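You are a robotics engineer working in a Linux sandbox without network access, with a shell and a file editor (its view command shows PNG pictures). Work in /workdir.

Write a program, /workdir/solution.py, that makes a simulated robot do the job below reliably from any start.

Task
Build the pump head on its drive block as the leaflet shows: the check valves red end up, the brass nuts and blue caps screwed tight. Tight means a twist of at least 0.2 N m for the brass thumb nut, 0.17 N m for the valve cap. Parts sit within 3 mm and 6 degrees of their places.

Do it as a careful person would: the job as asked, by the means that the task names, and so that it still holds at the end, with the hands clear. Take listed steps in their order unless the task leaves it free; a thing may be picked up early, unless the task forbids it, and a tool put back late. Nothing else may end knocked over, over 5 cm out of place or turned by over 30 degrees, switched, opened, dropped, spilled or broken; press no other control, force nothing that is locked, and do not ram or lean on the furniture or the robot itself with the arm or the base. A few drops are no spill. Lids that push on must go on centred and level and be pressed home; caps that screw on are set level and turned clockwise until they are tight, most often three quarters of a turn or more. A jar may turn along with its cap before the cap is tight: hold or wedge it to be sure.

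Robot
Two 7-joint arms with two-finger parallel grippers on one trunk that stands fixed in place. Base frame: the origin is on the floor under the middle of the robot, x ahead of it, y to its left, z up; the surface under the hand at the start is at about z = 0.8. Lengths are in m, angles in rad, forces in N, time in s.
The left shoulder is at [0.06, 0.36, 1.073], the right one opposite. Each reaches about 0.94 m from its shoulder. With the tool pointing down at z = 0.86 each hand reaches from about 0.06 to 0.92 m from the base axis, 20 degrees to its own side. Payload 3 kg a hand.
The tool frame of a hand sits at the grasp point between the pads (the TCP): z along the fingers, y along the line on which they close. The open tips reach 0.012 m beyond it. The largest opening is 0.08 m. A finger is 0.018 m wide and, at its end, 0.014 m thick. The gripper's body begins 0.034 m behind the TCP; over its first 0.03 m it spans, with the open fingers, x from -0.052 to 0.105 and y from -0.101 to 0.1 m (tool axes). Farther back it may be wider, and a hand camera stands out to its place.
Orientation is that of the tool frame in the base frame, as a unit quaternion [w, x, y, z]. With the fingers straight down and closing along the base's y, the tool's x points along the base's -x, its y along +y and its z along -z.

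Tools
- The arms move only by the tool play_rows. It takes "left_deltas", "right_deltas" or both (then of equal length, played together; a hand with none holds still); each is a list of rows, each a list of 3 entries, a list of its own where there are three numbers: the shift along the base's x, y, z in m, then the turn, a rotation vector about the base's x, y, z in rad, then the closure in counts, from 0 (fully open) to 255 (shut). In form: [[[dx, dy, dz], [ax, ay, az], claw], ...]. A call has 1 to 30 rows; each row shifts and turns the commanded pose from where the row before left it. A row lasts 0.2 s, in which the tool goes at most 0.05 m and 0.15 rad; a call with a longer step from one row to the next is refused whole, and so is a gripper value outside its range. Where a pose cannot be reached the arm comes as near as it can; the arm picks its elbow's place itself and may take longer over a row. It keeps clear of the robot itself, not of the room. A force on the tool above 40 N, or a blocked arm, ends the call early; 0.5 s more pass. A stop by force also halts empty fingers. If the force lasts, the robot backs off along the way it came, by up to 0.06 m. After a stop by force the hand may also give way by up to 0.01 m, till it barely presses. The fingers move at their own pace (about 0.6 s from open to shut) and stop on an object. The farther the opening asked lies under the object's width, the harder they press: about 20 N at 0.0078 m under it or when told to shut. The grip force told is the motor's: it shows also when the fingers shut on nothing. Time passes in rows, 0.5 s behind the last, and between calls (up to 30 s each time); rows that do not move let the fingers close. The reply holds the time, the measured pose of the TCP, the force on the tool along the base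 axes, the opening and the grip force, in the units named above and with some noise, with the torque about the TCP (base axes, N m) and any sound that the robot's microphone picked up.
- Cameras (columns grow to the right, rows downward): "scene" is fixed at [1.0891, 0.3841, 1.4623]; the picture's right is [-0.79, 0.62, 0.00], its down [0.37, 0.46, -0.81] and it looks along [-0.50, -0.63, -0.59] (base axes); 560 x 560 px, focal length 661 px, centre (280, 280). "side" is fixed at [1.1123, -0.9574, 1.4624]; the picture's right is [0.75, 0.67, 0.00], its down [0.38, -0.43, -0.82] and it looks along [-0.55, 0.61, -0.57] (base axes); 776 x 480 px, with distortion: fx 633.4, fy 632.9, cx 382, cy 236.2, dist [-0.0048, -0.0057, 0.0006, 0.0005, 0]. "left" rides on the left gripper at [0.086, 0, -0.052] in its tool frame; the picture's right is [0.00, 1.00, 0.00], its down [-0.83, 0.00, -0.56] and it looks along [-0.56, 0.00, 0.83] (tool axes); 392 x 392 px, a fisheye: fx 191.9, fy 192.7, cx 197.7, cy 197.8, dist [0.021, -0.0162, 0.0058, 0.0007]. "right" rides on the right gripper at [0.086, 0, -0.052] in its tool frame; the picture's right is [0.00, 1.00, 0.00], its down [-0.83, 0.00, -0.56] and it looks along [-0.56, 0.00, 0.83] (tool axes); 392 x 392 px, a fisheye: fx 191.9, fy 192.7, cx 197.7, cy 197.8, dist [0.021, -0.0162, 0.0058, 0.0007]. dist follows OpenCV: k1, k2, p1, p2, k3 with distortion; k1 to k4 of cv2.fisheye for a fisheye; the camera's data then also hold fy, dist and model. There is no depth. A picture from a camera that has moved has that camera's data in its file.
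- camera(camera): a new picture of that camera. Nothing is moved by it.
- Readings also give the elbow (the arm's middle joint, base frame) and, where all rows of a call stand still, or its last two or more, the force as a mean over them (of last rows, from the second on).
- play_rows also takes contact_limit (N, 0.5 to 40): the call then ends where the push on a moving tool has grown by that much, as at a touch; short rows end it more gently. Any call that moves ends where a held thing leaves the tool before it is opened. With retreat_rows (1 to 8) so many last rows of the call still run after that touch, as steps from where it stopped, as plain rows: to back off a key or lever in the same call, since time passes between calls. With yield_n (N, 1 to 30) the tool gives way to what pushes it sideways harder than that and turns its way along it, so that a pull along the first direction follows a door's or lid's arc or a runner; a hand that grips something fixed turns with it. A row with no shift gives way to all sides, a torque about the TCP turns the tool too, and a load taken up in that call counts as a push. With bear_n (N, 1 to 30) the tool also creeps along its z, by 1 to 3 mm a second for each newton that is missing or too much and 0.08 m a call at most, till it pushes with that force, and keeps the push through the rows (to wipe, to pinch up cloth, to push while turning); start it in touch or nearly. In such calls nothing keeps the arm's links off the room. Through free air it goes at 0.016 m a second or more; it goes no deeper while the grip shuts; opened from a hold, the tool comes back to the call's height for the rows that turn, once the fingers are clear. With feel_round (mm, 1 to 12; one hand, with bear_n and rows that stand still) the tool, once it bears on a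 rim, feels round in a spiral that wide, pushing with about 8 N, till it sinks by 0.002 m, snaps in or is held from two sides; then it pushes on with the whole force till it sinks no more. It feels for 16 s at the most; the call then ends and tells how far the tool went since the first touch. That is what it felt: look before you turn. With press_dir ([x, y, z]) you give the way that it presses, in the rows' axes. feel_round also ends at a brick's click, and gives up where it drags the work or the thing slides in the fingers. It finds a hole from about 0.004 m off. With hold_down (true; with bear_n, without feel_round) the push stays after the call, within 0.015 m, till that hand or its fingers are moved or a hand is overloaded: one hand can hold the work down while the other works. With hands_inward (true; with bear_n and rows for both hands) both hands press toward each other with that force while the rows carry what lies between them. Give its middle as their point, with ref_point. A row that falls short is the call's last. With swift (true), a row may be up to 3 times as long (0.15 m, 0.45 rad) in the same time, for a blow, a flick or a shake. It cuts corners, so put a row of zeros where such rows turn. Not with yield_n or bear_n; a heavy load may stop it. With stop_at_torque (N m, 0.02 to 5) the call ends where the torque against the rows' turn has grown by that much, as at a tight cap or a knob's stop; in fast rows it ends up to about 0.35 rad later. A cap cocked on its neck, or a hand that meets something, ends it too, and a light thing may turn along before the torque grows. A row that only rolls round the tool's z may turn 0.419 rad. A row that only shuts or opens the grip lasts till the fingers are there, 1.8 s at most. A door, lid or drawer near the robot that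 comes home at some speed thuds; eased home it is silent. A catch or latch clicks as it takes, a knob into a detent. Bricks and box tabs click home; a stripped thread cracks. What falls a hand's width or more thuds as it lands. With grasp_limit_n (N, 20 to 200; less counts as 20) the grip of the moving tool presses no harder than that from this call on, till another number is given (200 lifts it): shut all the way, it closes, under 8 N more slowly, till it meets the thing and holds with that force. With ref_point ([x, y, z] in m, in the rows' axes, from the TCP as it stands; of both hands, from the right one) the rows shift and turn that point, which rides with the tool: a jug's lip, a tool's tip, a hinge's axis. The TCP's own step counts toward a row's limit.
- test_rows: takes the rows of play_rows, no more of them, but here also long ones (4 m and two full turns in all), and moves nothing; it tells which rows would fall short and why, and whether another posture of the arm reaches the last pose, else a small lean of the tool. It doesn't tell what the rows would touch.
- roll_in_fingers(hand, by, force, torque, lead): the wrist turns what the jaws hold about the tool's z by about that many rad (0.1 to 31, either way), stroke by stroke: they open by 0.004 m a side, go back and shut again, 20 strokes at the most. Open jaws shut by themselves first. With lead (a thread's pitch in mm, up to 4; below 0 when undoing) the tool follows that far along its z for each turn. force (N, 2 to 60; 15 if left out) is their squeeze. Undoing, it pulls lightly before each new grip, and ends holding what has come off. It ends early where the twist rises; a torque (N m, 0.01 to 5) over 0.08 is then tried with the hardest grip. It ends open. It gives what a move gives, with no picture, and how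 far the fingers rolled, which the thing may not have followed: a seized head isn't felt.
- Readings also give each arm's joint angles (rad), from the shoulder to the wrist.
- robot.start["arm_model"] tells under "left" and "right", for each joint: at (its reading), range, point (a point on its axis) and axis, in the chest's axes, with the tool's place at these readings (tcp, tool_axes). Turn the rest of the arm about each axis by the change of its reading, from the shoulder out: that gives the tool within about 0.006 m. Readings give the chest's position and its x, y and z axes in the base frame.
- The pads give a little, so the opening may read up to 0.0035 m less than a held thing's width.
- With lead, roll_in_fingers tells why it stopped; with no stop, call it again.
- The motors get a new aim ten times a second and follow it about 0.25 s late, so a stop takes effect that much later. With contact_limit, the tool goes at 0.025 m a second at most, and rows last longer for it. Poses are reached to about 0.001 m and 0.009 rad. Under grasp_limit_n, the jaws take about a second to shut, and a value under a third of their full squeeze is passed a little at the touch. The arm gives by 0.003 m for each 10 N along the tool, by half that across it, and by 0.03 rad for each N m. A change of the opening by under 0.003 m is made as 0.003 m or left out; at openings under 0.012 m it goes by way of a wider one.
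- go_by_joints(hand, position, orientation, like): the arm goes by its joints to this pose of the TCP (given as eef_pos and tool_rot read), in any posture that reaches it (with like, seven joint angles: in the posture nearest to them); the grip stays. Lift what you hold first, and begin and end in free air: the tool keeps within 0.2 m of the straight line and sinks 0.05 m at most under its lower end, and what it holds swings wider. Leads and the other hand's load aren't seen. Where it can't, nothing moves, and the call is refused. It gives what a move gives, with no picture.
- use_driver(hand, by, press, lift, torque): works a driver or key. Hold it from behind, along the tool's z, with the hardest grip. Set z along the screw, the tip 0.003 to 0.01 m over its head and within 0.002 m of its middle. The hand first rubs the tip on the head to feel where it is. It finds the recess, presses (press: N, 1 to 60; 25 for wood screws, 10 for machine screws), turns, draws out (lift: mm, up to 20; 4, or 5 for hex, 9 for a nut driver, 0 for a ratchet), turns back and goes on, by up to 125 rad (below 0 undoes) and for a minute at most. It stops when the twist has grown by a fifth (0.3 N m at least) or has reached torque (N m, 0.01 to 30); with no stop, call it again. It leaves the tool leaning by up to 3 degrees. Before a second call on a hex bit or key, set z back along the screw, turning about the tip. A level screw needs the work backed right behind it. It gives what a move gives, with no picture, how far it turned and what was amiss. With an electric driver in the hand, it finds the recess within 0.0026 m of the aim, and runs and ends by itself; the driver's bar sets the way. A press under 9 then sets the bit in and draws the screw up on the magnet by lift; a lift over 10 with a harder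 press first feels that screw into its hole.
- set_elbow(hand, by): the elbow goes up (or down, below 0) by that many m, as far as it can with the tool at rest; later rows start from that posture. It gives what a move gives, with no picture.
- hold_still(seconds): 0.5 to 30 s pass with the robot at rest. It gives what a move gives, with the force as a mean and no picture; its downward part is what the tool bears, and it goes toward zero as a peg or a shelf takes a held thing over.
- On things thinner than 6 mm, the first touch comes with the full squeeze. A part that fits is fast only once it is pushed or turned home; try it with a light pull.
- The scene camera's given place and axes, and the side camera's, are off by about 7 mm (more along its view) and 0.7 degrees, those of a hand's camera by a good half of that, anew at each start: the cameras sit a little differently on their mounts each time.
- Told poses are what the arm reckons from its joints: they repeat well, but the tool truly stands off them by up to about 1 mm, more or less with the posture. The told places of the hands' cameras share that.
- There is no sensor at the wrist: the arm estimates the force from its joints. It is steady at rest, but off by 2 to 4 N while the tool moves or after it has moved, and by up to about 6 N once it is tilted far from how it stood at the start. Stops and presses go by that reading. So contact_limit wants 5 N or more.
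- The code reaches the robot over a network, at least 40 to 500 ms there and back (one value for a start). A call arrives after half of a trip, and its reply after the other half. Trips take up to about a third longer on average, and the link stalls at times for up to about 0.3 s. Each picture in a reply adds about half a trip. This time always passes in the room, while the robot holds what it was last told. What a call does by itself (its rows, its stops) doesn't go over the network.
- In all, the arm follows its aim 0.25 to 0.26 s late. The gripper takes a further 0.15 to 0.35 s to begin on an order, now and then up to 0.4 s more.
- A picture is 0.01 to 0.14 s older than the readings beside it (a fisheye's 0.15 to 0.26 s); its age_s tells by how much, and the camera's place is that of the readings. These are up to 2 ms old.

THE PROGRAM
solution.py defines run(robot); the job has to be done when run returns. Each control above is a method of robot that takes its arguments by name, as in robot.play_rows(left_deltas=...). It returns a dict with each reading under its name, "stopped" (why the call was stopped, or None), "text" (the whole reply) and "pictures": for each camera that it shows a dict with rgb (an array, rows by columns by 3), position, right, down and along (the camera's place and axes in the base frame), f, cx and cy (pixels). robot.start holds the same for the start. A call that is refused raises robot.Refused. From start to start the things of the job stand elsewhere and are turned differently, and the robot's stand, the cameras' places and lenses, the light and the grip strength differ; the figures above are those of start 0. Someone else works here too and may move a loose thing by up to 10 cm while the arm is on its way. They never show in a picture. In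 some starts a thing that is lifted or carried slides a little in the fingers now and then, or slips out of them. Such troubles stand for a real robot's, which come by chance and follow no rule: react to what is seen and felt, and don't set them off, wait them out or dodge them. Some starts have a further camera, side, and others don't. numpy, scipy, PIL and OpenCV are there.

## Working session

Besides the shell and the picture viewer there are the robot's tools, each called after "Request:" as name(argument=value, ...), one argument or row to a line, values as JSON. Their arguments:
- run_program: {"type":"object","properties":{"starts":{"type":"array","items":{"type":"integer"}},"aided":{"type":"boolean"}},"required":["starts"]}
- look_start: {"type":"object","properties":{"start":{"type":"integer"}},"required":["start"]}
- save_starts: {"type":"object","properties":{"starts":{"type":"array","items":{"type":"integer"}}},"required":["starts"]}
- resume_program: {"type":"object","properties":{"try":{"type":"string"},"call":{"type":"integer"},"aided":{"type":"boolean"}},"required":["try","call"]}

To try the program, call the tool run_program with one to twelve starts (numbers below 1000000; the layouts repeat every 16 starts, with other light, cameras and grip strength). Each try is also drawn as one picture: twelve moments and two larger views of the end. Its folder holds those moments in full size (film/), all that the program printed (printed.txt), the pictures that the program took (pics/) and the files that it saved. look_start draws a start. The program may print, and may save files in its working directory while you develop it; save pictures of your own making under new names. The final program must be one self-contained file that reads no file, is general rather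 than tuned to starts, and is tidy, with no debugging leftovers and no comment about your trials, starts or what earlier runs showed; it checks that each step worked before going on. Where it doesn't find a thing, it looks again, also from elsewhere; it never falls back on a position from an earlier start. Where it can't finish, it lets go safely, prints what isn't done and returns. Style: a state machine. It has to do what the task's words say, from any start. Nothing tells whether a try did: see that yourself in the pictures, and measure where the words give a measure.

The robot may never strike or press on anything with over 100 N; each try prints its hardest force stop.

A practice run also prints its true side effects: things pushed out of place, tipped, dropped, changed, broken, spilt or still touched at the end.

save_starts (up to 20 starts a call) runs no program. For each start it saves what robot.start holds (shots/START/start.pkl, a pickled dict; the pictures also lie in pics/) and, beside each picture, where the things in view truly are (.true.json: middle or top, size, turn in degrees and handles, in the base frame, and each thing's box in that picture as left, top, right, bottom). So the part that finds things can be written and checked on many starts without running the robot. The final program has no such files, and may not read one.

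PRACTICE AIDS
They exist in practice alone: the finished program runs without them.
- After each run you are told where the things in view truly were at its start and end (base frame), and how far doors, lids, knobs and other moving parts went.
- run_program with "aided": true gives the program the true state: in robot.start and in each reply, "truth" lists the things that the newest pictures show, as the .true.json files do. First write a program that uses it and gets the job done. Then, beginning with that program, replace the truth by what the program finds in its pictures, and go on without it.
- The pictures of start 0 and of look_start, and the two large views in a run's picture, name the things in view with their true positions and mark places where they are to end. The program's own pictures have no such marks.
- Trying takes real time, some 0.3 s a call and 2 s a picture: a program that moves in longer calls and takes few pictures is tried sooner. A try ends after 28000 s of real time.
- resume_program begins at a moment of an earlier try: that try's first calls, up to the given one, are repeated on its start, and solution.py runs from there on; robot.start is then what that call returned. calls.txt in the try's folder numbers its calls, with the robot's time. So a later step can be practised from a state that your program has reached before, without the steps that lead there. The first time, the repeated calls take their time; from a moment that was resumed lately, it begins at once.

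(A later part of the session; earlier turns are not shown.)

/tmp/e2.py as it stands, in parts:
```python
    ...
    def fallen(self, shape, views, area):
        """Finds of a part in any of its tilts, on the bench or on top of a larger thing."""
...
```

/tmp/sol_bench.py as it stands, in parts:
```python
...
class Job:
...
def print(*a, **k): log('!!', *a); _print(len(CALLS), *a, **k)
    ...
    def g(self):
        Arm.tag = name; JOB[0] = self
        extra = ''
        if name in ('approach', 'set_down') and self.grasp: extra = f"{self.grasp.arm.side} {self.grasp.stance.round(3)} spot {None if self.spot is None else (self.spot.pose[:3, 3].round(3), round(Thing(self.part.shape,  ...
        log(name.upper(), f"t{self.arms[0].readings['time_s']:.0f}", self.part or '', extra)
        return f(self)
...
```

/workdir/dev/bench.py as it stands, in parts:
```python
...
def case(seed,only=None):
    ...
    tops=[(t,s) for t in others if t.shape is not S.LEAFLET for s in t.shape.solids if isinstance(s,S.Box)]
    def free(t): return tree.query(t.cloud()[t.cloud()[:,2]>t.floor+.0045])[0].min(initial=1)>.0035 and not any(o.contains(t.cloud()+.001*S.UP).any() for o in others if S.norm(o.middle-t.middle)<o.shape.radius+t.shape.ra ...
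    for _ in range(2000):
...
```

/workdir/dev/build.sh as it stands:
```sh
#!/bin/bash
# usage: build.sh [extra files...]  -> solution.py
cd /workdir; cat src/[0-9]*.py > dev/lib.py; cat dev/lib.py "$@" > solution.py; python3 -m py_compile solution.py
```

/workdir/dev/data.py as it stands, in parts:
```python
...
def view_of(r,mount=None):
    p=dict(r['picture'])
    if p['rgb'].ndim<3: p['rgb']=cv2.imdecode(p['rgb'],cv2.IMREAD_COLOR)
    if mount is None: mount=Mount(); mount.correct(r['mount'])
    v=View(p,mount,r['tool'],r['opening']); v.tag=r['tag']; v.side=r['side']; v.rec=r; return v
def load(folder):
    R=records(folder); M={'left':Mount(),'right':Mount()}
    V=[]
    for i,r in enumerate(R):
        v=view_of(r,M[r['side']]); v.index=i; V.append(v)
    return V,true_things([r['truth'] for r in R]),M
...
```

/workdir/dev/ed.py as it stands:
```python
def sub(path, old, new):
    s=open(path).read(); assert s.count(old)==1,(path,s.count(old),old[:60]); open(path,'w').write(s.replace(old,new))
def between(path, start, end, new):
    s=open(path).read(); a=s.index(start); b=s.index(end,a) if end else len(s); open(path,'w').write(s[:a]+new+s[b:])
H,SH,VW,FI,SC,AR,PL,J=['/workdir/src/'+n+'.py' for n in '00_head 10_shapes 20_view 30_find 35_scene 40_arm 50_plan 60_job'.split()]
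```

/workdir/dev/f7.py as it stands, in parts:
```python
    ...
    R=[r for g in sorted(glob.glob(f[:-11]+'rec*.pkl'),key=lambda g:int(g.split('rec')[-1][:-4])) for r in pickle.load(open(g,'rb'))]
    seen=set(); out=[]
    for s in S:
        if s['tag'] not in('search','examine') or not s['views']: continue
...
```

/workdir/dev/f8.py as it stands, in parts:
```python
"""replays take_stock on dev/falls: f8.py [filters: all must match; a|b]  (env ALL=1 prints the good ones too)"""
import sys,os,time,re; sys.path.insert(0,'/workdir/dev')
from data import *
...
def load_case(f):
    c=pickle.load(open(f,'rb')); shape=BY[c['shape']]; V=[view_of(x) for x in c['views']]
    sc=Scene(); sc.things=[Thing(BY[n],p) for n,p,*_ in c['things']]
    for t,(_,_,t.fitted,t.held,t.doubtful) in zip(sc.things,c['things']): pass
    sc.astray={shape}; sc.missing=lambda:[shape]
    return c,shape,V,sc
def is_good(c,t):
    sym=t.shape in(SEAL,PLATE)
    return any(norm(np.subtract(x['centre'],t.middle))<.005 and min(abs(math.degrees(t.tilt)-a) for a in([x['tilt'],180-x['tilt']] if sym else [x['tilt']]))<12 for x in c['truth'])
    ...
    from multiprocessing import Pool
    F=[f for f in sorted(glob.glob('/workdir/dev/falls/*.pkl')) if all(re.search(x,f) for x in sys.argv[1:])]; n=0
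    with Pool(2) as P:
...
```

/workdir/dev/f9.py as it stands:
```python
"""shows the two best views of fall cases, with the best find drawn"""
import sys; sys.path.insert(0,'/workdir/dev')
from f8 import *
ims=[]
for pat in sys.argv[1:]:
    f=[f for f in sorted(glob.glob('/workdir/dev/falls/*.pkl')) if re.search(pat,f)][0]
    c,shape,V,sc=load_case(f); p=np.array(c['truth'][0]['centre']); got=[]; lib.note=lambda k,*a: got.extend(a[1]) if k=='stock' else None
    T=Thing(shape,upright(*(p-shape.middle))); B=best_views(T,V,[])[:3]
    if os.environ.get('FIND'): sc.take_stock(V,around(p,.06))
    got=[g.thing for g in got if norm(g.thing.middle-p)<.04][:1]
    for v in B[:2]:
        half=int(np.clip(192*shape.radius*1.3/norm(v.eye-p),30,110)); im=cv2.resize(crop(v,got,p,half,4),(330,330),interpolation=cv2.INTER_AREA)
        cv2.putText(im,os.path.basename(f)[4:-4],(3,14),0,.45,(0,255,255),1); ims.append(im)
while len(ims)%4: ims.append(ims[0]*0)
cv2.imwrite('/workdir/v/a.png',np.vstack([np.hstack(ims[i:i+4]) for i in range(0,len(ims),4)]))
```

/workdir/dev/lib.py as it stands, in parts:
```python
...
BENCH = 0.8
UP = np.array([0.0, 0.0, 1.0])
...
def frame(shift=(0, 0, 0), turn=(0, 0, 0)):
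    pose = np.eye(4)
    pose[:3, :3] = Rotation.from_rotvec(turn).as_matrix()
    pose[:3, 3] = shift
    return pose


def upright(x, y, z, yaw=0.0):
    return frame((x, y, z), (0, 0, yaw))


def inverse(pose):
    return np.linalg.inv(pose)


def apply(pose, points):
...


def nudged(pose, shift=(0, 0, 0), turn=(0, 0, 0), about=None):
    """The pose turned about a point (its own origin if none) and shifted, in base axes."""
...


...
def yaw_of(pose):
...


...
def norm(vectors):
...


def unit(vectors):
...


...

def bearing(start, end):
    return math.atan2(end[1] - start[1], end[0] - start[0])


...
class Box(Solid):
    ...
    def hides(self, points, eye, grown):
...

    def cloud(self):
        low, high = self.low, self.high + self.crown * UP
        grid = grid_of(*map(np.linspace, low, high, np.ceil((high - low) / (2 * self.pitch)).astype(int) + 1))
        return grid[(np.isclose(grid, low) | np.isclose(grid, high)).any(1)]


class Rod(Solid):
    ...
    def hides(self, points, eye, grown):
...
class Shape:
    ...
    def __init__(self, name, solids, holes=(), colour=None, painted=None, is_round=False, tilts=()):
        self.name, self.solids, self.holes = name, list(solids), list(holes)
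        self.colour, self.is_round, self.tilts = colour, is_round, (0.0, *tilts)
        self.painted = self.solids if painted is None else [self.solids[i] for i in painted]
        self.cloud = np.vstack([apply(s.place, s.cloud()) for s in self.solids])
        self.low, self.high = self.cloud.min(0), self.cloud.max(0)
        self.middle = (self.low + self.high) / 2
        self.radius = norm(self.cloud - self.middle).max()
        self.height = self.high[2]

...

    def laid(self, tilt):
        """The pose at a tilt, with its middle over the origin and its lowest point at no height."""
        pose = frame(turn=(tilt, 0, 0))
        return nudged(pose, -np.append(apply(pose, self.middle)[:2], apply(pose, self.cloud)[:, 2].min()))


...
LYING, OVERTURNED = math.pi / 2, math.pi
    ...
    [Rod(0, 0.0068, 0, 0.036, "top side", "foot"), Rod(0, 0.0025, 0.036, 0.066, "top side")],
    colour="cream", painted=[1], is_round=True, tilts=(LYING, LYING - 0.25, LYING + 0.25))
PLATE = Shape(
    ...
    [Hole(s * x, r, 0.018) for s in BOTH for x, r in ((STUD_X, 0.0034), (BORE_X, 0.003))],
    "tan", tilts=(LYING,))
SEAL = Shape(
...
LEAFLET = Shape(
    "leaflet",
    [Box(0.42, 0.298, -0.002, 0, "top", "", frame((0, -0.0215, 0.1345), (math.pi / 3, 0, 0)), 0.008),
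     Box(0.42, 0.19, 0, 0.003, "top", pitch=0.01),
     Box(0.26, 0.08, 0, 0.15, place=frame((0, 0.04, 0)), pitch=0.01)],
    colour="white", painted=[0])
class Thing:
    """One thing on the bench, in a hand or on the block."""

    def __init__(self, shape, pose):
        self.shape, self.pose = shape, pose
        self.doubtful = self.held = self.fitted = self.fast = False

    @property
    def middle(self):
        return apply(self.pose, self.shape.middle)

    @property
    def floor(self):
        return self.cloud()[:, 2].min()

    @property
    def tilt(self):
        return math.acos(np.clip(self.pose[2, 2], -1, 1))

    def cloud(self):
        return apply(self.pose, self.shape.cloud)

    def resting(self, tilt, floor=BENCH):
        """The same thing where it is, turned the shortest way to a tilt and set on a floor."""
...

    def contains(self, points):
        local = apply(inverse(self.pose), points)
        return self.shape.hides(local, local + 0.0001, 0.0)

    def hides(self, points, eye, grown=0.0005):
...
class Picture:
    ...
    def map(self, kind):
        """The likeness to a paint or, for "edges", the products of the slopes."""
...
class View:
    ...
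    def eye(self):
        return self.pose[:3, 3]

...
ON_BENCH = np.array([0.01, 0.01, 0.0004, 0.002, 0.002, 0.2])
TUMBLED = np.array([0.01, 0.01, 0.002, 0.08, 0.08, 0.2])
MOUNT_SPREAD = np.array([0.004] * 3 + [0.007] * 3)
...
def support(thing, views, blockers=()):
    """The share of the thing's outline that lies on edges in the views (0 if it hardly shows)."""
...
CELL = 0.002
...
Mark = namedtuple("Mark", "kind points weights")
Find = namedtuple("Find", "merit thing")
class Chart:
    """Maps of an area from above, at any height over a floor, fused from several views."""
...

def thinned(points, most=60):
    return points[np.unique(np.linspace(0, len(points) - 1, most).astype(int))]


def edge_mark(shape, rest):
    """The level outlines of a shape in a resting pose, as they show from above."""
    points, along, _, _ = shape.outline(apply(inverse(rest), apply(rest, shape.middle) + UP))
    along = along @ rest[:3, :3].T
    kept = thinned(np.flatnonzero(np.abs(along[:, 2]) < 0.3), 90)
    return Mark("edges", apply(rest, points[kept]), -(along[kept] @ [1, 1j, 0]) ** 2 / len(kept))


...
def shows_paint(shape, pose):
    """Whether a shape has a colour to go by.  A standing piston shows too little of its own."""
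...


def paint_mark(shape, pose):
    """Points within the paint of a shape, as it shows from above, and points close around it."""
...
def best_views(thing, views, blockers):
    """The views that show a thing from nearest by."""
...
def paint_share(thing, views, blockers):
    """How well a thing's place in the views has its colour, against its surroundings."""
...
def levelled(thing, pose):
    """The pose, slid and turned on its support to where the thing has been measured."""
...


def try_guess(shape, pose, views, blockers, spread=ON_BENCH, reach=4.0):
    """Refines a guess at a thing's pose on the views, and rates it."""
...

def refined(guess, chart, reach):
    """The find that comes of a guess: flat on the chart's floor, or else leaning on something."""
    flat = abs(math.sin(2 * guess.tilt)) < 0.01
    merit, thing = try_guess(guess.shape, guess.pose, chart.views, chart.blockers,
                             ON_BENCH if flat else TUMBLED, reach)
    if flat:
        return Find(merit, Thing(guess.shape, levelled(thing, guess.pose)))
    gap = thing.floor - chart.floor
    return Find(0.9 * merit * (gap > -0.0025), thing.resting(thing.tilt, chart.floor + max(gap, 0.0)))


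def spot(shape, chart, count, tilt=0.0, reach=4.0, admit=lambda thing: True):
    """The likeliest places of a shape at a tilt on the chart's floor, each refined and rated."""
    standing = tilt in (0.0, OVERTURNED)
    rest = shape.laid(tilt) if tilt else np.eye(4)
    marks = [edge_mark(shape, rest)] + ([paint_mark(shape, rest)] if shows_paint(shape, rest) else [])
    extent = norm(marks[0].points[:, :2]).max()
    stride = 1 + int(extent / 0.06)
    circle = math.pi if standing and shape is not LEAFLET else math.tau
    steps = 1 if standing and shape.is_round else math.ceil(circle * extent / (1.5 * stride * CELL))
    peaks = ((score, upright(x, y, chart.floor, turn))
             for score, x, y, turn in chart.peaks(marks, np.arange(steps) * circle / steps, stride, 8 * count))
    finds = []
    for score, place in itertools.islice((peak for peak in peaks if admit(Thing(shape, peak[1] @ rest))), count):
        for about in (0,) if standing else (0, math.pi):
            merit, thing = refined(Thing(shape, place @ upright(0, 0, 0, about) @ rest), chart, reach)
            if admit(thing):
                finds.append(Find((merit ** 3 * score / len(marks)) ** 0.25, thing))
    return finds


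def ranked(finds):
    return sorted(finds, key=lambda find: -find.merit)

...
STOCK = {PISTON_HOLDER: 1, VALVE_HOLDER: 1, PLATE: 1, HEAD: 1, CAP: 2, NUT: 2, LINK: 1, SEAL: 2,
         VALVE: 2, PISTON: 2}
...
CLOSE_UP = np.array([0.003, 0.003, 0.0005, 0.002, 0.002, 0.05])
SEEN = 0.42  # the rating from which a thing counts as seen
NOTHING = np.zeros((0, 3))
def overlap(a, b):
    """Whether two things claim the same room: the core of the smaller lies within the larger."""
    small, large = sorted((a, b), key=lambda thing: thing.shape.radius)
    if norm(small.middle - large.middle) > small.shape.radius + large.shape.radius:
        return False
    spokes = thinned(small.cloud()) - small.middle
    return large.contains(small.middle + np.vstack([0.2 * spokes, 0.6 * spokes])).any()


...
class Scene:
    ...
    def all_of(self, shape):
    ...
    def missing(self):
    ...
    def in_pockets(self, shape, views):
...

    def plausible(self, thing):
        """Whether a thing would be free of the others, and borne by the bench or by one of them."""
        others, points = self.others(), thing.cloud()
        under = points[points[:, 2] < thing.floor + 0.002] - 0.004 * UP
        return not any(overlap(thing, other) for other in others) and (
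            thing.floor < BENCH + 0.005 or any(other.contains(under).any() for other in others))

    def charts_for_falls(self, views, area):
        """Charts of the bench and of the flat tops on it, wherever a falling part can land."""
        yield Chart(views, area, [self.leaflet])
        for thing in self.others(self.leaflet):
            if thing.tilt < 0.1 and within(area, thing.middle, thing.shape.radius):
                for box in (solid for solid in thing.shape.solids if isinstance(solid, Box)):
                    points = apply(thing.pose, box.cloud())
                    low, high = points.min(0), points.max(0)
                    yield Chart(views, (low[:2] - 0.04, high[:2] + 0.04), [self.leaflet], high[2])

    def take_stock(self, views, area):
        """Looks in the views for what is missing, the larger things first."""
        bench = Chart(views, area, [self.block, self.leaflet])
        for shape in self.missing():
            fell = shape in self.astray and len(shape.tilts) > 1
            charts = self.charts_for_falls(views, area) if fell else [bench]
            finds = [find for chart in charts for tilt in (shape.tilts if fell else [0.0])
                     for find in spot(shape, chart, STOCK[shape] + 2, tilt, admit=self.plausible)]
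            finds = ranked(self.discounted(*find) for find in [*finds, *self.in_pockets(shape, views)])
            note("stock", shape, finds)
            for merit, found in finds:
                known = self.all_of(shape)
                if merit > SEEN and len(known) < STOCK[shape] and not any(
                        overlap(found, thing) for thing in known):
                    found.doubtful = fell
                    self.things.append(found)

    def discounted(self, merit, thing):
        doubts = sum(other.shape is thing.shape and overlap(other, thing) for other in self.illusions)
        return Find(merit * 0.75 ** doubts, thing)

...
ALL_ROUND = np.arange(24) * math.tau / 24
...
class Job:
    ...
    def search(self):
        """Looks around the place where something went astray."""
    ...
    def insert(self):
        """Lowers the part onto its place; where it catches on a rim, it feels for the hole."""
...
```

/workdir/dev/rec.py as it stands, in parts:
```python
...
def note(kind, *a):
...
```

View /workdir/v/a.png

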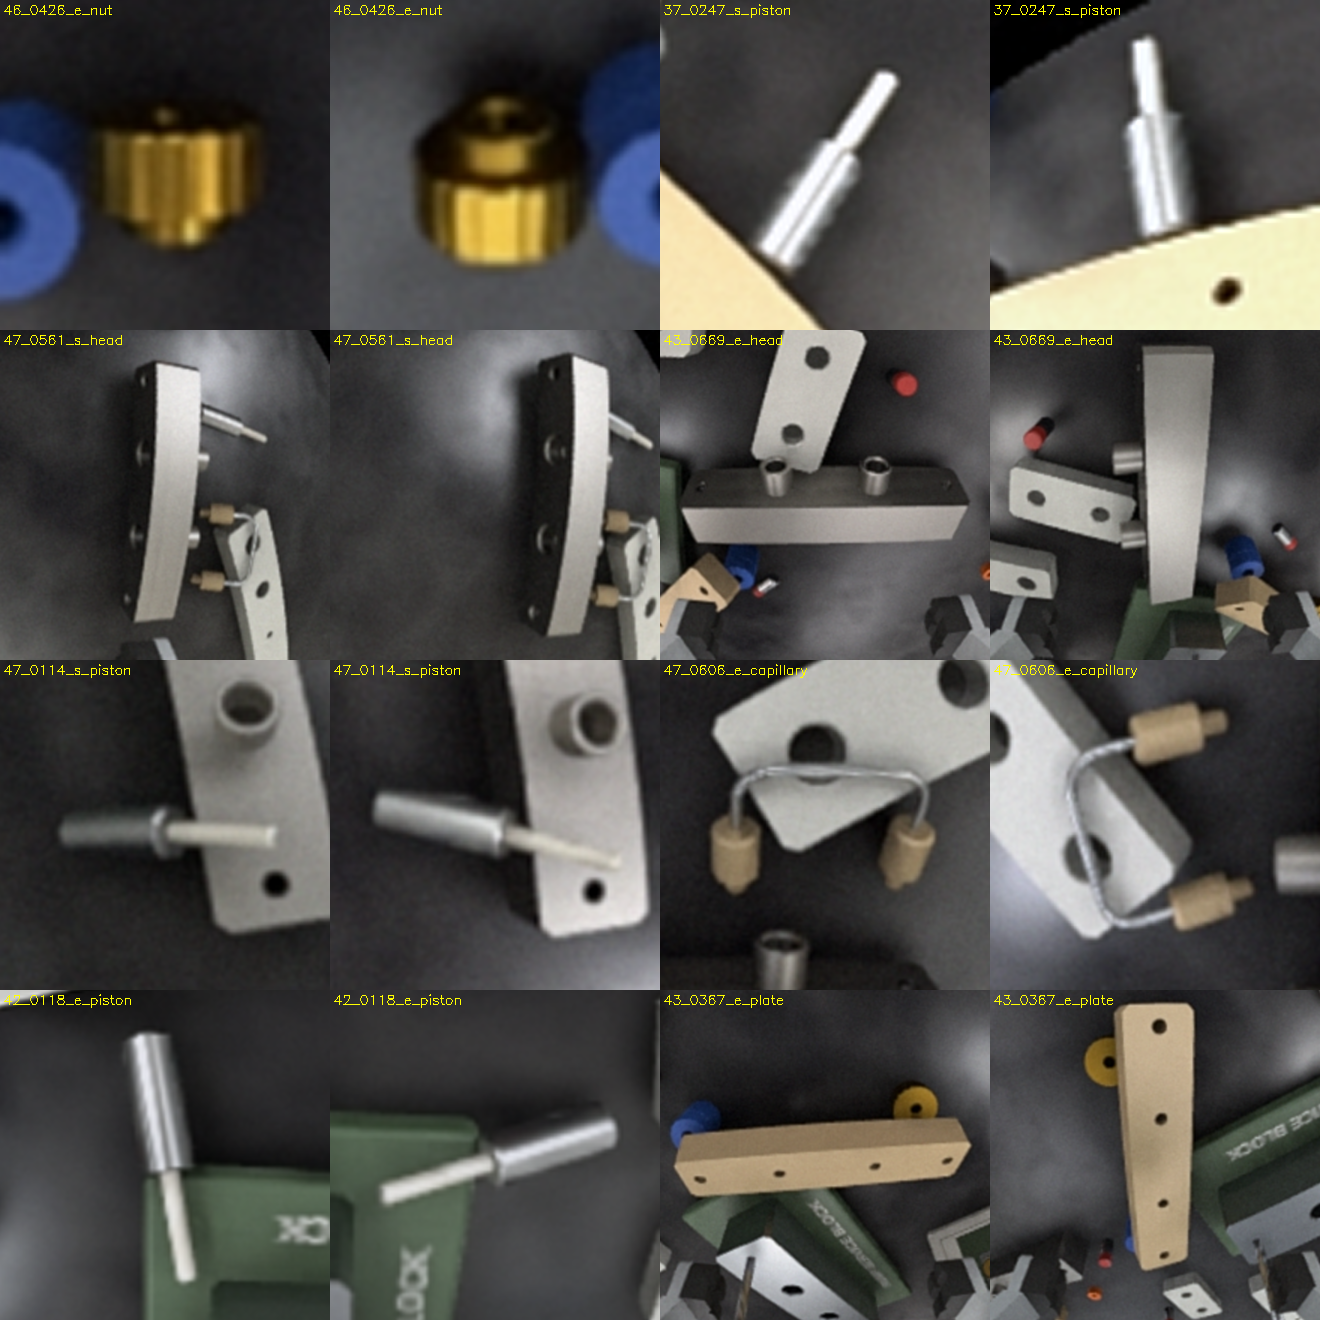

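```bash
cd /workdir && mkdir -p old/v29 && cp src/* old/v29/ && cat > /tmp/e1.py <<'E'
import sys; sys.path.insert(0,'/workdir/dev')
from ed import *
# geometry
sub(FI,'''def thinned(points, most=60):
    return points[np.unique(np.linspace(0, len(points) - 1, most).astype(int))]


''','')
sub(H,'''def bearing(start, end):''','''def thinned(points, most=60):
    return points[np.unique(np.linspace(0, len(points) - 1, most).astype(int))]


def bearing(start, end):''')
# shapes
sub(SH,'''        self.cloud = np.vstack([apply(s.place, s.cloud()) for s in self.solids])
''','''        clouds = [apply(solid.place, solid.cloud()) for solid in self.solids]
        self.cloud = np.vstack(clouds)
        self.core = np.vstack([share * thinned(cloud, 25) + (1 - share) * cloud.mean(0)
                               for cloud in clouds for share in (0.2, 0.7)])
''')
sub(SH,'''    def laid(self, tilt):
        """The pose at a tilt, with its middle over the origin and its lowest point at no height."""
        pose = frame(turn=(tilt, 0, 0))
        return nudged(pose, -np.append(apply(pose, self.middle)[:2], apply(pose, self.cloud)[:, 2].min()))
''','''    def laid(self, tilt, pitch=0.0):
        """The pose at a tilt, with its middle over the origin and its lowest point at no height."""
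        pose = frame(turn=(0, pitch, 0)) @ frame(turn=(tilt, 0, 0))
        return nudged(pose, -np.append(apply(pose, self.middle)[:2], apply(pose, self.cloud)[:, 2].min()))

    def leanings(self):
        """The poses in which it may come to rest against another thing."""
        offsets = [(by, 0.0) for by in (-0.6, -0.3, 0.3, 0.6)]
        if not self.is_round:
            offsets += list(itertools.product((-0.3, 0.0, 0.3), (-0.3, -0.14, 0.14, 0.3)))
        return [self.laid(tilt + by, pitch) for tilt in self.tilts for by, pitch in offsets
                if 0 <= tilt + by <= math.pi]
''')
sub(SH,"tilts=(LYING, LYING - 0.25, LYING + 0.25))","tilts=(LYING,))")
sub(SH,'''    def cloud(self):
        return apply(self.pose, self.shape.cloud)
''','''    @property
    def leans(self):
        """Whether it would not stay as it is on a bare top."""
        pitch = 0.0 if self.shape.is_round else abs(self.pose[2, 0])
        return max(pitch, min(abs(self.tilt - tilt) for tilt in self.shape.tilts)) > 0.1

    def cloud(self):
        return apply(self.pose, self.shape.cloud)
''')
sub(SH,'''    def contains(self, points):
        local = apply(inverse(self.pose), points)
        return self.shape.hides(local, local + 0.0001, 0.0)
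''','''    def contains(self, points, grown=0.0):
        local = apply(inverse(self.pose), points)
        return self.shape.hides(local, local + 0.0001, grown).any()
''')
# finding
between(FI,'def refined(guess','def ranked','''def refined(guess, chart, reach):
    """The find that comes of a guess: flat on the chart's floor, or else in any pose near it."""
    if not guess.leans and abs(math.sin(2 * guess.tilt)) < 0.01:
        merit, thing = try_guess(guess.shape, guess.pose, chart.views, chart.blockers, ON_BENCH, reach)
        return Find(merit, Thing(guess.shape, levelled(thing, guess.pose)))
    merit, thing = try_guess(guess.shape, guess.pose, chart.views, chart.blockers, TUMBLED, reach + 2)
    sunk = max(0.0, BENCH - thing.floor)
    return Find(0.9 * merit * (sunk < 0.003), Thing(guess.shape, nudged(thing.pose, sunk * UP)))


def spot(shape, chart, count, rest=np.eye(4), reach=4.0, admit=lambda thing: True):
    """The likeliest places of a shape in a resting pose on the chart's floor, each refined and rated."""
    standing = abs(rest[2, 2]) > 0.999
    marks = [edge_mark(shape, rest)] + ([paint_mark(shape, rest)] if shows_paint(shape, rest) else [])
    extent = norm(marks[0].points[:, :2]).max()
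    stride = 1 + int(extent / 0.06)
    circle = math.pi if standing and shape is not LEAFLET else math.tau
    steps = 1 if standing and shape.is_round else math.ceil(circle * extent / (1.5 * stride * CELL))
    peaks = ((score, upright(x, y, chart.floor, turn))
             for score, x, y, turn in chart.peaks(marks, np.arange(steps) * circle / steps, stride, 8 * count))
    finds = []
    for score, place in itertools.islice((peak for peak in peaks if admit(Thing(shape, peak[1] @ rest))), count):
        for about in (0,) if standing else (0, math.pi):
            merit, thing = refined(Thing(shape, place @ upright(0, 0, 0, about) @ rest), chart, reach)
            if admit(thing):
                finds.append(Find((merit ** 3 * score / len(marks)) ** 0.25, thing))
    return finds


''')
sub(FI,'''    kept = thinned(np.flatnonzero(np.abs(along[:, 2]) < 0.3), 90)
    return Mark("edges", apply(rest, points[kept]), -(along[kept] @ [1, 1j, 0]) ** 2 / len(kept))''',
'''    kept = thinned(np.flatnonzero(np.abs(along[:, 2]) < 0.7), 90)
    return Mark("edges", apply(rest, points[kept]), -(unit(along[kept, :2]) @ [1, 1j]) ** 2 / len(kept))''')
sub(FI,"The level outlines of a shape in a resting pose","The outlines of a shape in a resting pose")
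sub(VW,"TUMBLED = np.array([0.01, 0.01, 0.002, 0.08, 0.08, 0.2])","TUMBLED = np.array([0.01, 0.01, 0.003, 0.15, 0.15, 0.2])")
sub(SC,'''    spokes = thinned(small.cloud()) - small.middle
    return large.contains(small.middle + np.vstack([0.2 * spokes, 0.6 * spokes])).any()
''','''    return large.contains(apply(small.pose, small.shape.core), -0.0015)
''')
between(SC,'    def plausible','    def charts_for_falls','''    def plausible(self, thing):
        """Whether a thing would be free of the others, and at rest on the bench or against them."""
        others = [other for other in self.others()
                  if norm(other.middle - thing.middle) < other.shape.radius + thing.shape.radius]
        if any(overlap(thing, other) for other in others):
            return False
        if thing.floor < BENCH + 0.005 and not thing.leans:
            return True
        return any(other.contains(thing.cloud() - 0.002 * UP, 0.003) for other in others)

''')
between(SC,'    def take_stock','    def discounted','''    def fallen(self, shape, views, area):
        """The finds of a part that may have fallen: lying flat or, where none is sure, leaning."""
        charts, known = list(self.charts_for_falls(views, area)), self.all_of(shape)
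        finds = [find for chart in charts for tilt in shape.tilts
                 for find in spot(shape, chart, STOCK[shape] + 2, shape.laid(tilt), admit=self.plausible)]
        if sum(merit > SURE for merit, _ in finds) < STOCK[shape] - len(known):
            finds += [find for chart in charts if chart.floor < BENCH + 0.017 for rest in shape.leanings()
                      for find in spot(shape, chart, 2, rest, admit=self.plausible)]
        return finds

    def take_stock(self, views, area):
        """Looks in the views for what is missing, the larger things first."""
        bench = Chart(views, area, [self.block, self.leaflet])
        for shape in self.missing():
            fell = shape in self.astray and len(shape.tilts) > 1
            finds = (self.fallen(shape, views, area) if fell
                     else spot(shape, bench, STOCK[shape] + 2, admit=self.plausible))
            finds = ranked(self.discounted(*find) for find in [*finds, *self.in_pockets(shape, views)])
            note("stock", shape, finds)
            for merit, found in finds:
                known = self.all_of(shape)
                if merit > SEEN and len(known) < STOCK[shape] and not any(
                        overlap(found, thing) for thing in known):
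                    found.doubtful = fell
                    self.things.append(found)

''')
sub(SC,"SEEN = 0.42  # the rating from which a thing counts as seen","SEEN, SURE = 0.42, 0.6  # the ratings from which a thing counts as seen, and as beyond doubt")
E
python3 /tmp/e1.py; grep -n "contains(" src/*.py dev/bench.py | cut -c1-150; dev/build.sh dev/rec.py; export OMP_NUM_THREADS=1; time ALL=1 timeout 560 python3 dev/f8.py '37_0247|40_1462|40_1473|42_01(09|18)|43_0320|43_0367|43_0669|43_0863|46_0426|46_1046|46_1056|47_0114|47_0143|47_0561|47_0606|47_0646'
```

```text
src/10_shapes.py:256:    def contains(self, points, grown=0.0):
src/35_scene.py:20:    return large.contains(apply(small.pose, small.shape.core), -0.0015)
src/35_scene.py:152:        return any(other.contains(thing.cloud() - 0.002 * UP, 0.003) for other in others)
dev/bench.py:17:    def free(t): return tree.query(t.cloud()[t.cloud()[:,2]>t.floor+.0045])[0].min(initial=1)>.0035 and not any(o.contains(t.cloud()+.
BAD 028_37_0247_s_piston true t90 5s good 0.35/t90/z0/d1 | bad 0.41/t36/z12/d112 0.39/t66/z15/d117
ok  028_37_0247_s_plate true t0 19s good 0.44/t0/z0/d0 | bad 0.33/t90/z28/d286 0.32/t37/z0/d9
ok  028_40_1462_s_capillary true t90 34s good 0.57/t93/z0/d1 | bad 0.50/t90/z15/d8 0.45/t87/z10/d6
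ok  028_40_1473_e_capillary true t90 16s good 0.53/t92/z0/d1 | bad 0.45/t90/z15/d8 0.41/t89/z13/d7
BAD 028_42_0109_s_piston true t73 6s good 0.00/t67/z0/d3 | bad 0.42/t102/z2/d182 0.41/t106/z1/d182
ok  028_42_0118_e_piston true t73 3s good 0.47/t71/z0/d1 | bad 0.41/t90/z15/d34 0.28/t123/z14/d36
BAD 028_43_0320_s_cap true t0 6s good 0.31/t0/z0/d1 | bad 0.26/t180/z0/d1 0.21/t90/z0/d5
ok  028_43_0320_s_plate true t20 29s good 0.68/t19/z8/d1 | bad 0.50/t139/z3/d1 0.49/t141/z6/d3
BAD 028_43_0367_e_cap true t0 4s good 0.24/t0/z0/d1 | bad 0.20/t180/z0/d1 0.18/t90/z0/d4
ok  028_43_0367_e_plate true t20 18s good 0.62/t20/z8/d1 | bad 0.43/t128/z0/d3 0.41/t108/z5/d2
ok  028_43_0669_e_head true t79 13s good 0.49/t79/z0/d0 | bad 0.44/t101/z0/d14 0.41/t101/z0/d14
BAD 028_43_0863_s_cap true t12 4s good  | bad 0.27/t0/z0/d3 0.22/t180/z0/d3
ok  028_43_0863_s_plate true t10 19s good 0.70/t10/z0/d1 | bad 0.41/t0/z15/d10 0.38/t108/z10/d10
BAD 028_46_0426_e_nut true t90 5s good 0.34/t90/z0/d5 | bad 0.39/t42/z0/d5 0.38/t43/z0/d5
ok  028_46_1046_s_capillary true t70 37s good 0.64/t65/z0/d2 | bad 0.48/t95/z2/d2 0.45/t90/z0/d16
ok  028_46_1056_e_capillary true t70 19s good 0.63/t68/z0/d1 | bad 0.45/t90/z0/d17 0.42/t92/z3/d16
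BAD 028_47_0114_s_piston true t54 8s good 0.42/t51/z0/d2 | bad 0.48/t90/z20/d280 0.46/t115/z3/d181
BAD 028_47_0143_e_piston true t54 4s good 0.34/t50/z0/d3 | bad 0.41/t32/z17/d212 0.41/t27/z19/d205
BAD 028_47_0561_s_head true t90 19s good  | bad 0.29/t90/z18/d389 0.29/t20/z3/d235
ok  028_47_0561_s_piston true t90 7s good 0.56/t90/z0/d1 | bad 0.50/t90/z0/d170 0.44/t90/z0/d169
ok  028_47_0606_e_capillary true t59 13s good 0.57/t58/z0/d1 | bad 0.37/t0/z0/d13 0.30/t58/z1/d50
ok  028_47_0606_e_head true t90 4s good 0.56/t90/z0/d0 | bad 0.27/t90/z20/d140 0.23/t112/z6/d11
BAD 028_47_0646_s_capillary true t59 39s good 0.00/t62/z0/d4 | bad 0.39/t48/z0/d6 0.39/t0/z0/d16
ok  028_47_0646_s_head true t0 3s good 0.66/t0/z0/d1 | bad 0.36/t0/z0/d49 0.34/t0/z0/d51
14 of 24
real	3m4.370s
user	5m31.295s
sys	0m0.245s
```

```bash
cd /workdir && export OMP_NUM_THREADS=1; sed -i 's/o.contains(t.cloud()+.001\*S.UP).any()/o.contains(t.cloud()+.001*S.UP)/' dev/bench.py; python3 - <<'E'
import sys; sys.path.insert(0,'/workdir/dev')
from ed import *
sub('dev/f9.py',"    got=[g.thing for g in got if norm(g.thing.middle-p)<.04][:1]\n","    got=[g.thing for g in got if norm(g.thing.middle-p)<.04 and (is_good(c,g.thing) or os.environ.get('FIND')=='any')][:1]\n    for g in got: W=best_views(g,V,[]); print(pat,'edges',[round(support(g,[v]),2) for v in W],'paint',round(paint_share(g,W,[]),2) if shape.colour else '')\n")
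E
FIND=1 timeout 300 python3 dev/f9.py 46_0426_e_nut 37_0247_s_pi 47_0114_s_p 42_0118_e 47_0561_s_p 43_0320_s_cap
```

```text
46_0426_e_nut edges [0.31, 0.18, 0.19, 0.22] paint 0.55
37_0247_s_pi edges [0.48, 0.33, 0.44, 0.19] paint 0.29
47_0114_s_p edges [0.46, 0.42, 0.43, 0.39] paint 0.48
42_0118_e edges [0.43, 0.51, 0.47, 0.5] paint 0.5
47_0561_s_p edges [0.52, 0.59, 0.6, 0.48] paint 0.6
43_0320_s_cap edges [0.39, 0.53, 0.32, 0.36] paint 0.25
```

View /workdir/v/a.png

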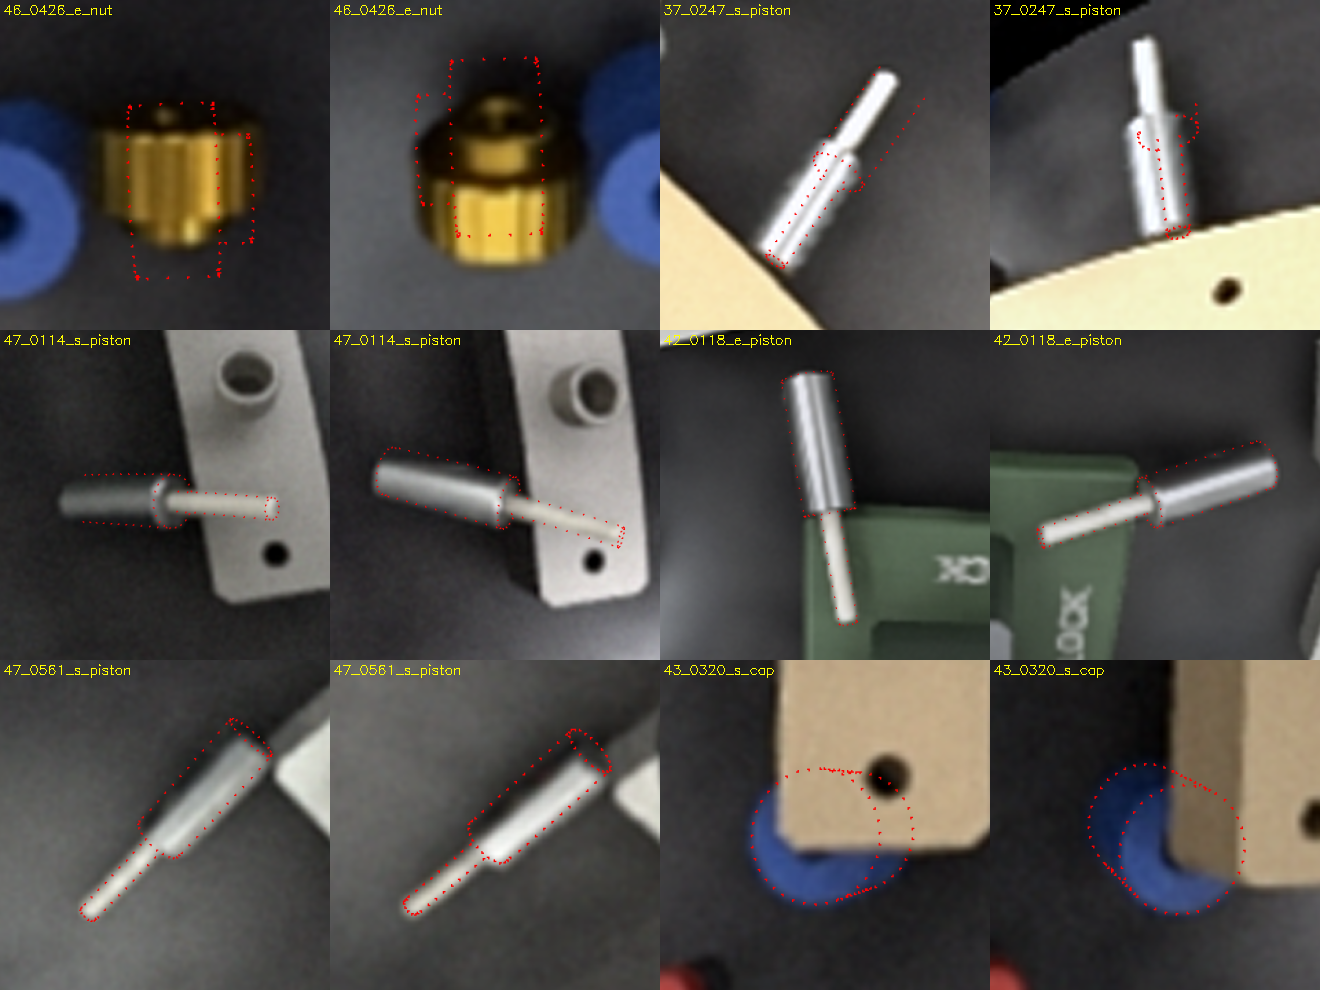

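```bash
cd /workdir && export OMP_NUM_THREADS=1; cat > /tmp/t1.py <<'E'
import sys; sys.path.insert(0,'/workdir/dev')
from f8 import *
for pat,tilt in(('37_0247_s_pi',LYING),('46_0426_e_nut',LYING)):
    f=[f for f in sorted(glob.glob('/workdir/dev/falls/*.pkl')) if re.search(pat,f)][0]
    c,shape,V,sc=load_case(f); p=np.array(c['truth'][0]['centre']); print(c['truth'],[t.shape.name for t in sc.things if norm(t.middle-p)<.12])
    for k in range(0,24,2):
        m,t=try_guess(shape,upright(*p[:2],BENCH,ALL_ROUND[k])@shape.laid(tilt),V,[])
        if m>.25: W=best_views(t,V,[]); print(k,f'{m:.2f}',f'edges {support(t,W):.2f} paint {paint_share(t,W,[]):.2f}',((t.middle-p)*1e3).round(1),round(math.degrees(yaw_of(t.pose))),sc.plausible(t))
    ch=Chart(V,c['area'],[sc.leaflet]); rest=shape.laid(tilt)
    print(np.array(ch.peaks([edge_mark(shape,rest),paint_mark(shape,rest)],np.arange(70)*math.tau/70,1,5)).round(3))
E
timeout 200 python3 /tmp/t1.py
```

```text
[{'name': 'piston', 'centre': [0.833, -0.214, 0.807], 'size': [0.014, 0.014, 0.066], 'yaw': -10.0, 'tilt': 90, 'foot_top_z': [0.797, 0.817]}] ['valve cap', 'piston']
0 0.39 edges 0.43 paint 0.32 [1.7 3.9 1.1] -8 True
12 0.35 edges 0.31 paint 0.45 [ 2.2  0.4 -0.7] 174 True
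22 0.30 edges 0.32 paint 0.25 [2.2 2.4 0.2] -24 True
[[ 0.757  0.781 -0.221  3.321]
 [ 0.735  0.833 -0.221  2.962]
 [ 0.698  0.867 -0.257  0.987]
 [ 0.689  0.749 -0.213  5.834]
 [ 0.681  0.767 -0.259  4.398]]
[{'name': 'brass thumb nut', 'centre': [0.852, -0.236, 0.813], 'size': [0.026, 0.026, 0.017], 'yaw': -108.0, 'tilt': 90, 'foot_top_z': [0.8, 0.826]}] ['check valve', 'valve cap']
0 0.29 edges 0.20 paint 0.61 [ 1.7 -0.9 -0.8] 4 True
2 0.30 edges 0.22 paint 0.58 [ 1.8  1.3 -0.7] 24 True
4 0.47 edges 0.40 paint 0.65 [-0.   0.5 -0.3] 70 True
6 0.47 edges 0.40 paint 0.64 [-0.4 -0.1 -0.2] 71 True
8 0.30 edges 0.20 paint 0.64 [ 0.6 -2.1 -0.7] 112 True
10 0.35 edges 0.28 paint 0.57 [ 1.9 -1.4 -1.4] 148 True
12 0.33 edges 0.24 paint 0.61 [ 1.1 -1.  -0.9] 165 True
14 0.26 edges 0.17 paint 0.63 [ 3.3 -0.7 -0.8] -145 True
16 0.26 edges 0.17 paint 0.60 [ 0.1 -0.2  0.8] -111 True
18 0.33 edges 0.24 paint 0.59 [1.7 1.8 0.2] -88 True
20 0.30 edges 0.21 paint 0.61 [ 1.5  0.3 -0.3] -51 True
22 0.31 edges 0.22 paint 0.59 [-0.4  0.8  0.9] -34 True
[[ 0.942  0.849 -0.238  2.872]
 [ 0.214  0.857 -0.208  6.104]
 [ 0.214  0.873 -0.21   1.526]]
```

```bash
cd /workdir && export OMP_NUM_THREADS=1; cat > /tmp/e2.py <<'E'
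import sys; sys.path.insert(0,'/workdir/dev')
from ed import *
between(FI,'''    peaks = ((score, upright(x, y, chart.floor, turn))''','def ranked','''    sectors = 1 if standing else 8 if extent < 0.025 else 2
    finds = []
    for turns in np.array_split(np.arange(steps) * circle / steps, sectors):
        peaks = ((score, Thing(shape, upright(x, y, chart.floor, turn) @ rest))
                 for score, x, y, turn in chart.peaks(marks, turns, stride, 8 * count))
        for score, guess in itertools.islice((peak for peak in peaks if admit(peak[1])), count):
            merit, thing = refined(guess, chart, reach)
            if admit(thing):
                finds.append(Find((merit ** 3 * score / len(marks)) ** 0.25, thing))
    return finds


''')
sub(FI,"(sunk < 0.003)","(sunk < 0.005)")
sub('/workdir/dev/f7.py',"    seen=set(); out=[]\n","    seen=set(); out=[]; pickle.dump([R[i] for i in S[0]['views']],open(f'/workdir/dev/falls/{run}.first','wb'))\n")
E
python3 /tmp/e2.py; dev/build.sh dev/rec.py; timeout 300 python3 dev/f7.py 028 >/dev/null; cat > /tmp/t2.py <<'E'
import sys; sys.path.insert(0,'/workdir/dev')
from f8 import *
def one(f):
    c,shape,V,sc=load_case(f); got=[]; lib.note=lambda k,*a: got.extend(a[1]) if k=='stock' else None
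    known=sc.all_of(shape); sc.take_stock(V,c['area']); O=[view_of(x) for x in pickle.load(open(f"/workdir/dev/falls/{c['run']}.first",'rb'))]
    got=[g for g in got if not any(overlap(g.thing,k) for k in known)]
    d=lambda t:min(norm(np.subtract(x['centre'],t.middle)) for x in c['truth'])
    good=[g for g in got if is_good(c,g.thing)][:1]; bad=[g for g in got if d(g.thing)>.04][:4]
    def gh(t): W=best_views(t,O,sc.others()); return support(t,W,sc.others())
    fm=lambda f:f"{f.merit:.2f}/{gh(f.thing):.2f}"
    return f"{os.path.basename(f)[4:-13]} {' '.join(map(fm,good))} | {' '.join(map(fm,bad))}"
from multiprocessing import Pool
F=[f for f in sorted(glob.glob('/workdir/dev/falls/*_s_piston.pkl'))]
with Pool(2) as P:
    for l in P.imap(one,F): print(l,flush=True)
E
timeout 500 python3 /tmp/t2.py
```

```text
32_0109 0.60/0.04 | 0.32/0.15 0.32/0.14 0.31/0.12 0.31/0.11
32_0196 0.60/0.03 | 0.49/0.08 0.41/0.09 0.40/0.08 0.32/0.12
33_0118 0.61/0.01 | 0.40/0.16 0.38/0.19 0.37/0.18 0.36/0.10
33_0204 0.58/0.03 | 0.34/0.20 0.34/0.27 0.33/0.26 0.32/0.22
35_0111 0.48/0.05 | 0.31/0.29 0.31/0.23 0.30/0.27 0.30/0.29
35_0167 0.60/0.05 | 0.44/0.13 0.32/0.19 0.32/0.19 0.32/0.22
35_0234 0.52/0.06 | 0.34/0.27 0.33/0.23 0.33/0.23 0.32/0.21
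36_0112 0.58/0.04 | 0.46/0.16 0.45/0.20 0.42/0.22 0.40/0.21
37_0110 0.63/0.03 | 0.46/0.24 0.39/0.30 0.32/0.12 0.31/0.26
37_0247 0.35/0.03 | 0.41/0.27 0.41/0.04 0.40/0.04 0.39/0.12
38_0113 0.60/0.08 | 0.33/0.04 0.32/0.04 0.31/0.06 0.31/0.03
38_0230 0.57/0.04 | 0.35/0.23 0.33/0.19 0.33/0.24 0.33/0.24
40_0110 0.61/0.02 | 0.49/0.22 0.49/0.33 0.43/0.22 0.42/0.23
40_0199 0.61/0.02 | 0.33/0.04 0.33/0.07 0.29/0.11 0.28/0.18
42_0109 0.41/0.05 | 0.42/0.22 0.41/0.19 0.39/0.12 0.36/0.02
43_0111 0.61/0.01 | 0.44/0.17 0.41/0.27 0.39/0.19 0.39/0.30
43_0222 0.59/0.01 | 0.41/0.26 0.40/0.29 0.40/0.10 0.40/0.12
45_0113 0.62/0.01 | 0.47/0.27 0.41/0.18 0.32/0.33 0.31/0.27
45_0142 0.63/0.03 | 0.40/0.16 0.38/0.22 0.37/0.14 0.37/0.14
45_0183 0.61/0.04 | 0.41/0.24 0.40/0.25 0.37/0.19 0.31/0.20
45_0273 0.63/0.12 | 0.53/0.13 0.53/0.13 0.45/0.16 0.45/0.17
45_0333 0.62/0.00 | 0.41/0.20 0.40/0.23 0.37/0.03 0.36/0.30
46_0110 0.58/0.04 | 0.40/0.18 0.37/0.16 0.37/0.25 0.36/0.24
46_0194 0.76/0.01 | 0.48/0.27 0.38/0.07 0.32/0.31 0.31/0.23
47_0114 0.42/0.06 | 0.48/0.06 0.46/0.20 0.46/0.18 0.45/0.29
47_0308 0.51/0.17 | 0.39/0.10 0.36/0.04 0.34/0.14 0.32/0.10
47_0561 0.56/0.04 | 0.51/0.05 0.50/0.15 0.45/0.09 0.43/0.06
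```

```bash
cd /workdir && for f in runs/02[4-8]*/log.txt; do awk -v r=${f:5:11} '/ PICK /{p=$4" "$5; sub(/@.*/,"",p)} /between/{if($4<0.3) print r,$1,p,$4,$5,$6,$7,$8,$9,$10,$11,$12,$13}' $f; done | cut -c1-110; cat runs/02[4-8]*/log.txt | grep -c between
```

```text
024_start15 1024 check valve 0.27 #216 <true [-0.3 0.1 -3.5] z0.8 yaw91 tilt0> 
025_start0/ 494 brass thumb 0.14 #145 <true [ 0.6 -0.4 2.6] z0.902 yaw-70 tilt0>
025_start0/ 519 brass thumb 0.15 #154 <true [ 0.5 -0.4 2.6] z0.902 yaw-70 tilt0>
025_start0/ 545 brass thumb 0.17 #163 <true [ 0.6 -0.4 2.6] z0.902 yaw-70 tilt0>
025_start0/ 571 brass thumb 0.18 #172 <true [ 0.6 -0.3 2.6] z0.902 yaw-70 tilt0>
025_start0/ 596 brass thumb 0.17 #181 <true [ 0.6 -0.4 2.6] z0.902 yaw-70 tilt0>
025_start0/ 622 brass thumb 0.16 #190 <true [ 0.5 -0.4 2.6] z0.902 yaw-70 tilt0>
025_start0/ 646 brass thumb 0.16 #199 <true [ 0.7 -0.3 2.6] z0.902 yaw-70 tilt0>
026_start13 196 piston seal 0.01 #73 <true [-54.9 -57.9 -0.4] z0.8 yaw176 tilt0> 
026_start13 222 piston seal 0.22 #82 <true [ 0.4 0.5 -0.4] z0.8 yaw176 tilt0>
026_start14 184 piston seal 0.01 #69 <true [-46.9 19.5 -0.4] z0.8 yaw-45 tilt0> 
026_start3/ 204 brass thumb 0.00 #79 <true [52.1 69.5 -0.5] z0.8 yaw-154 tilt0> 
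026_start3/ 228 brass thumb 0.00 #88 <true [ 0.2 0.6 -0.5] z0.8 yaw-154 tilt0>
026_start3/ 253 brass thumb 0.00 #97 <true [ 0.2 0.5 -0.5] z0.8 yaw-154 tilt0>
026_start3/ 279 brass thumb 0.00 #106 <true [ 0.4 0.4 -0.5] z0.8 yaw-154 tilt0>
026_start3/ 304 brass thumb 0.00 #115 <true [ 0.3 0.4 -0.5] z0.8 yaw-154 tilt0>
026_start3/ 328 brass thumb 0.00 #124 <true [ 0.2 0.4 -0.5] z0.8 yaw-154 tilt0>
026_start3/ 353 brass thumb 0.00 #133 <true [ 0.2 0.4 -0.5] z0.8 yaw-154 tilt0>
026_start3/ 379 brass thumb 0.00 #142 <true [ 0.1 0.5 -0.5] z0.8 yaw-154 tilt0>
026_start3/ 402 brass thumb 0.00 #151 <true [ 0.2 0.6 -0.5] z0.8 yaw-154 tilt0>
026_start3/ 426 brass thumb 0.00 #160 <true [ 0.3 0.5 -0.5] z0.8 yaw-154 tilt0>
026_start3/ 460 brass thumb 0.00 #173 <true [ 0.3 0.6 -0.5] z0.8 yaw-154 tilt0>
026_start3/ 484 brass thumb 0.00 #182 <true [ 0.2 0.5 -0.5] z0.8 yaw-154 tilt0>
026_start3/ 510 brass thumb 0.00 #191 <true [ 0. 0.4 -0.5] z0.8 yaw-154 tilt0>
026_start3/ 540 brass thumb 0.00 #201 <true [ 0. 0.4 -0.5] z0.8 yaw-154 tilt0>
026_start3/ 566 brass thumb 0.00 #210 <true [ 0.2 0.4 -0.5] z0.8 yaw-154 tilt0>
026_start4/ 198 piston seal 0.00 #75 <true [-69.1 -64.1 -0.4] z0.8 yaw-36 tilt0> 
026_start8/ 202 piston seal 0.00 #77 <true [ 0.1 0.1 -0.4] z0.8 yaw15 tilt0>
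027_start16 288 check valve 0.21 #122 <true [ 0. -0.6 0. ] z0.8 yaw-171
027_start26 348 valve cap 0.22 #140 <true [ 0.2 -0.9 3. ] z0.815 yaw32
028_start32 218 piston 0.29 #80 <true [1.2 0.4 0.2] z0.799 yaw5 tilt90> 
028_start33 248 piston 0.26 #85 <true [0. 0. 0.2] z0.797 yaw-30 tilt90> 
028_start33 542 wash plate 0.18 #177 <true [-1.7 0.5 -0. ] z0.8 yaw-145 tilt90>
028_start33 743 piston seal 0.21 #236 <true [-0.4 -0.3 -0.4] z0.8 yaw98 tilt0> 
028_start35 730 check valve 0.00 #250        
028_start35 754 check valve 0.00 #259        
028_start37 565 check valve 0.00 #198        
028_start40 1224 check valve 0.13 #446 <true [-0.4 -0.3 0. ] z0.8 yaw-27 tilt0>
028_start42 644 brass thumb 0.00 #248 <true [-0.2 -0. -0.5] z0.815 yaw-89 tilt0> 
028_start42 670 brass thumb 0.00 #257 <true [-0.1 -0.1 -0.5] z0.815 yaw-89 tilt0> 
028_start42 696 brass thumb 0.00 #266 <true [-0.1 0.2 -0.5] z0.815 yaw-89 tilt0> 
028_start42 966 check valve 0.23 #309 <true [-0.6 0.4 0.1] z0.799 yaw-80 tilt90> 
028_start42 987 check valve 0.28 #314 <true [-1.4 0.8 0.1] z0.798 yaw-54 tilt90> 
028_start43 135 piston 0.00 #53 <true [-0.1 -0.6 0.2] z0.799 yaw87 tilt90> 
028_start43 1070 check valve 0.09 #418 <true [ 0.1 -0.8 0.1] z0.799 yaw122 tilt90>
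028_start45 210 piston 0.26 #79 <true [-0.8 -0.7 0.2] z0.8 yaw33 tilt90> 
028_start45 933 valve cap 0.28 #314 <true [-0. -0.1 1. ] z0.795 yaw83 tilt90>
028_start46 663 check valve 0.29 #245 <true [0. 0.5 0.1] z0.799 yaw129 tilt90> 
028_start46 926 valve cap 0.12 #325 <true [2.1 0.7 1. ] z0.798 yaw-144 tilt90>
028_start46 1100 link capillary 0.00 #389 <true [3.2 0.8 4.5] z0.797 yaw81 tilt70> 
028_start46 1123 link capillary 0.23 #398 <true [-0.4 0.2 4.5] z0.797 yaw81 tilt70> 
564
```

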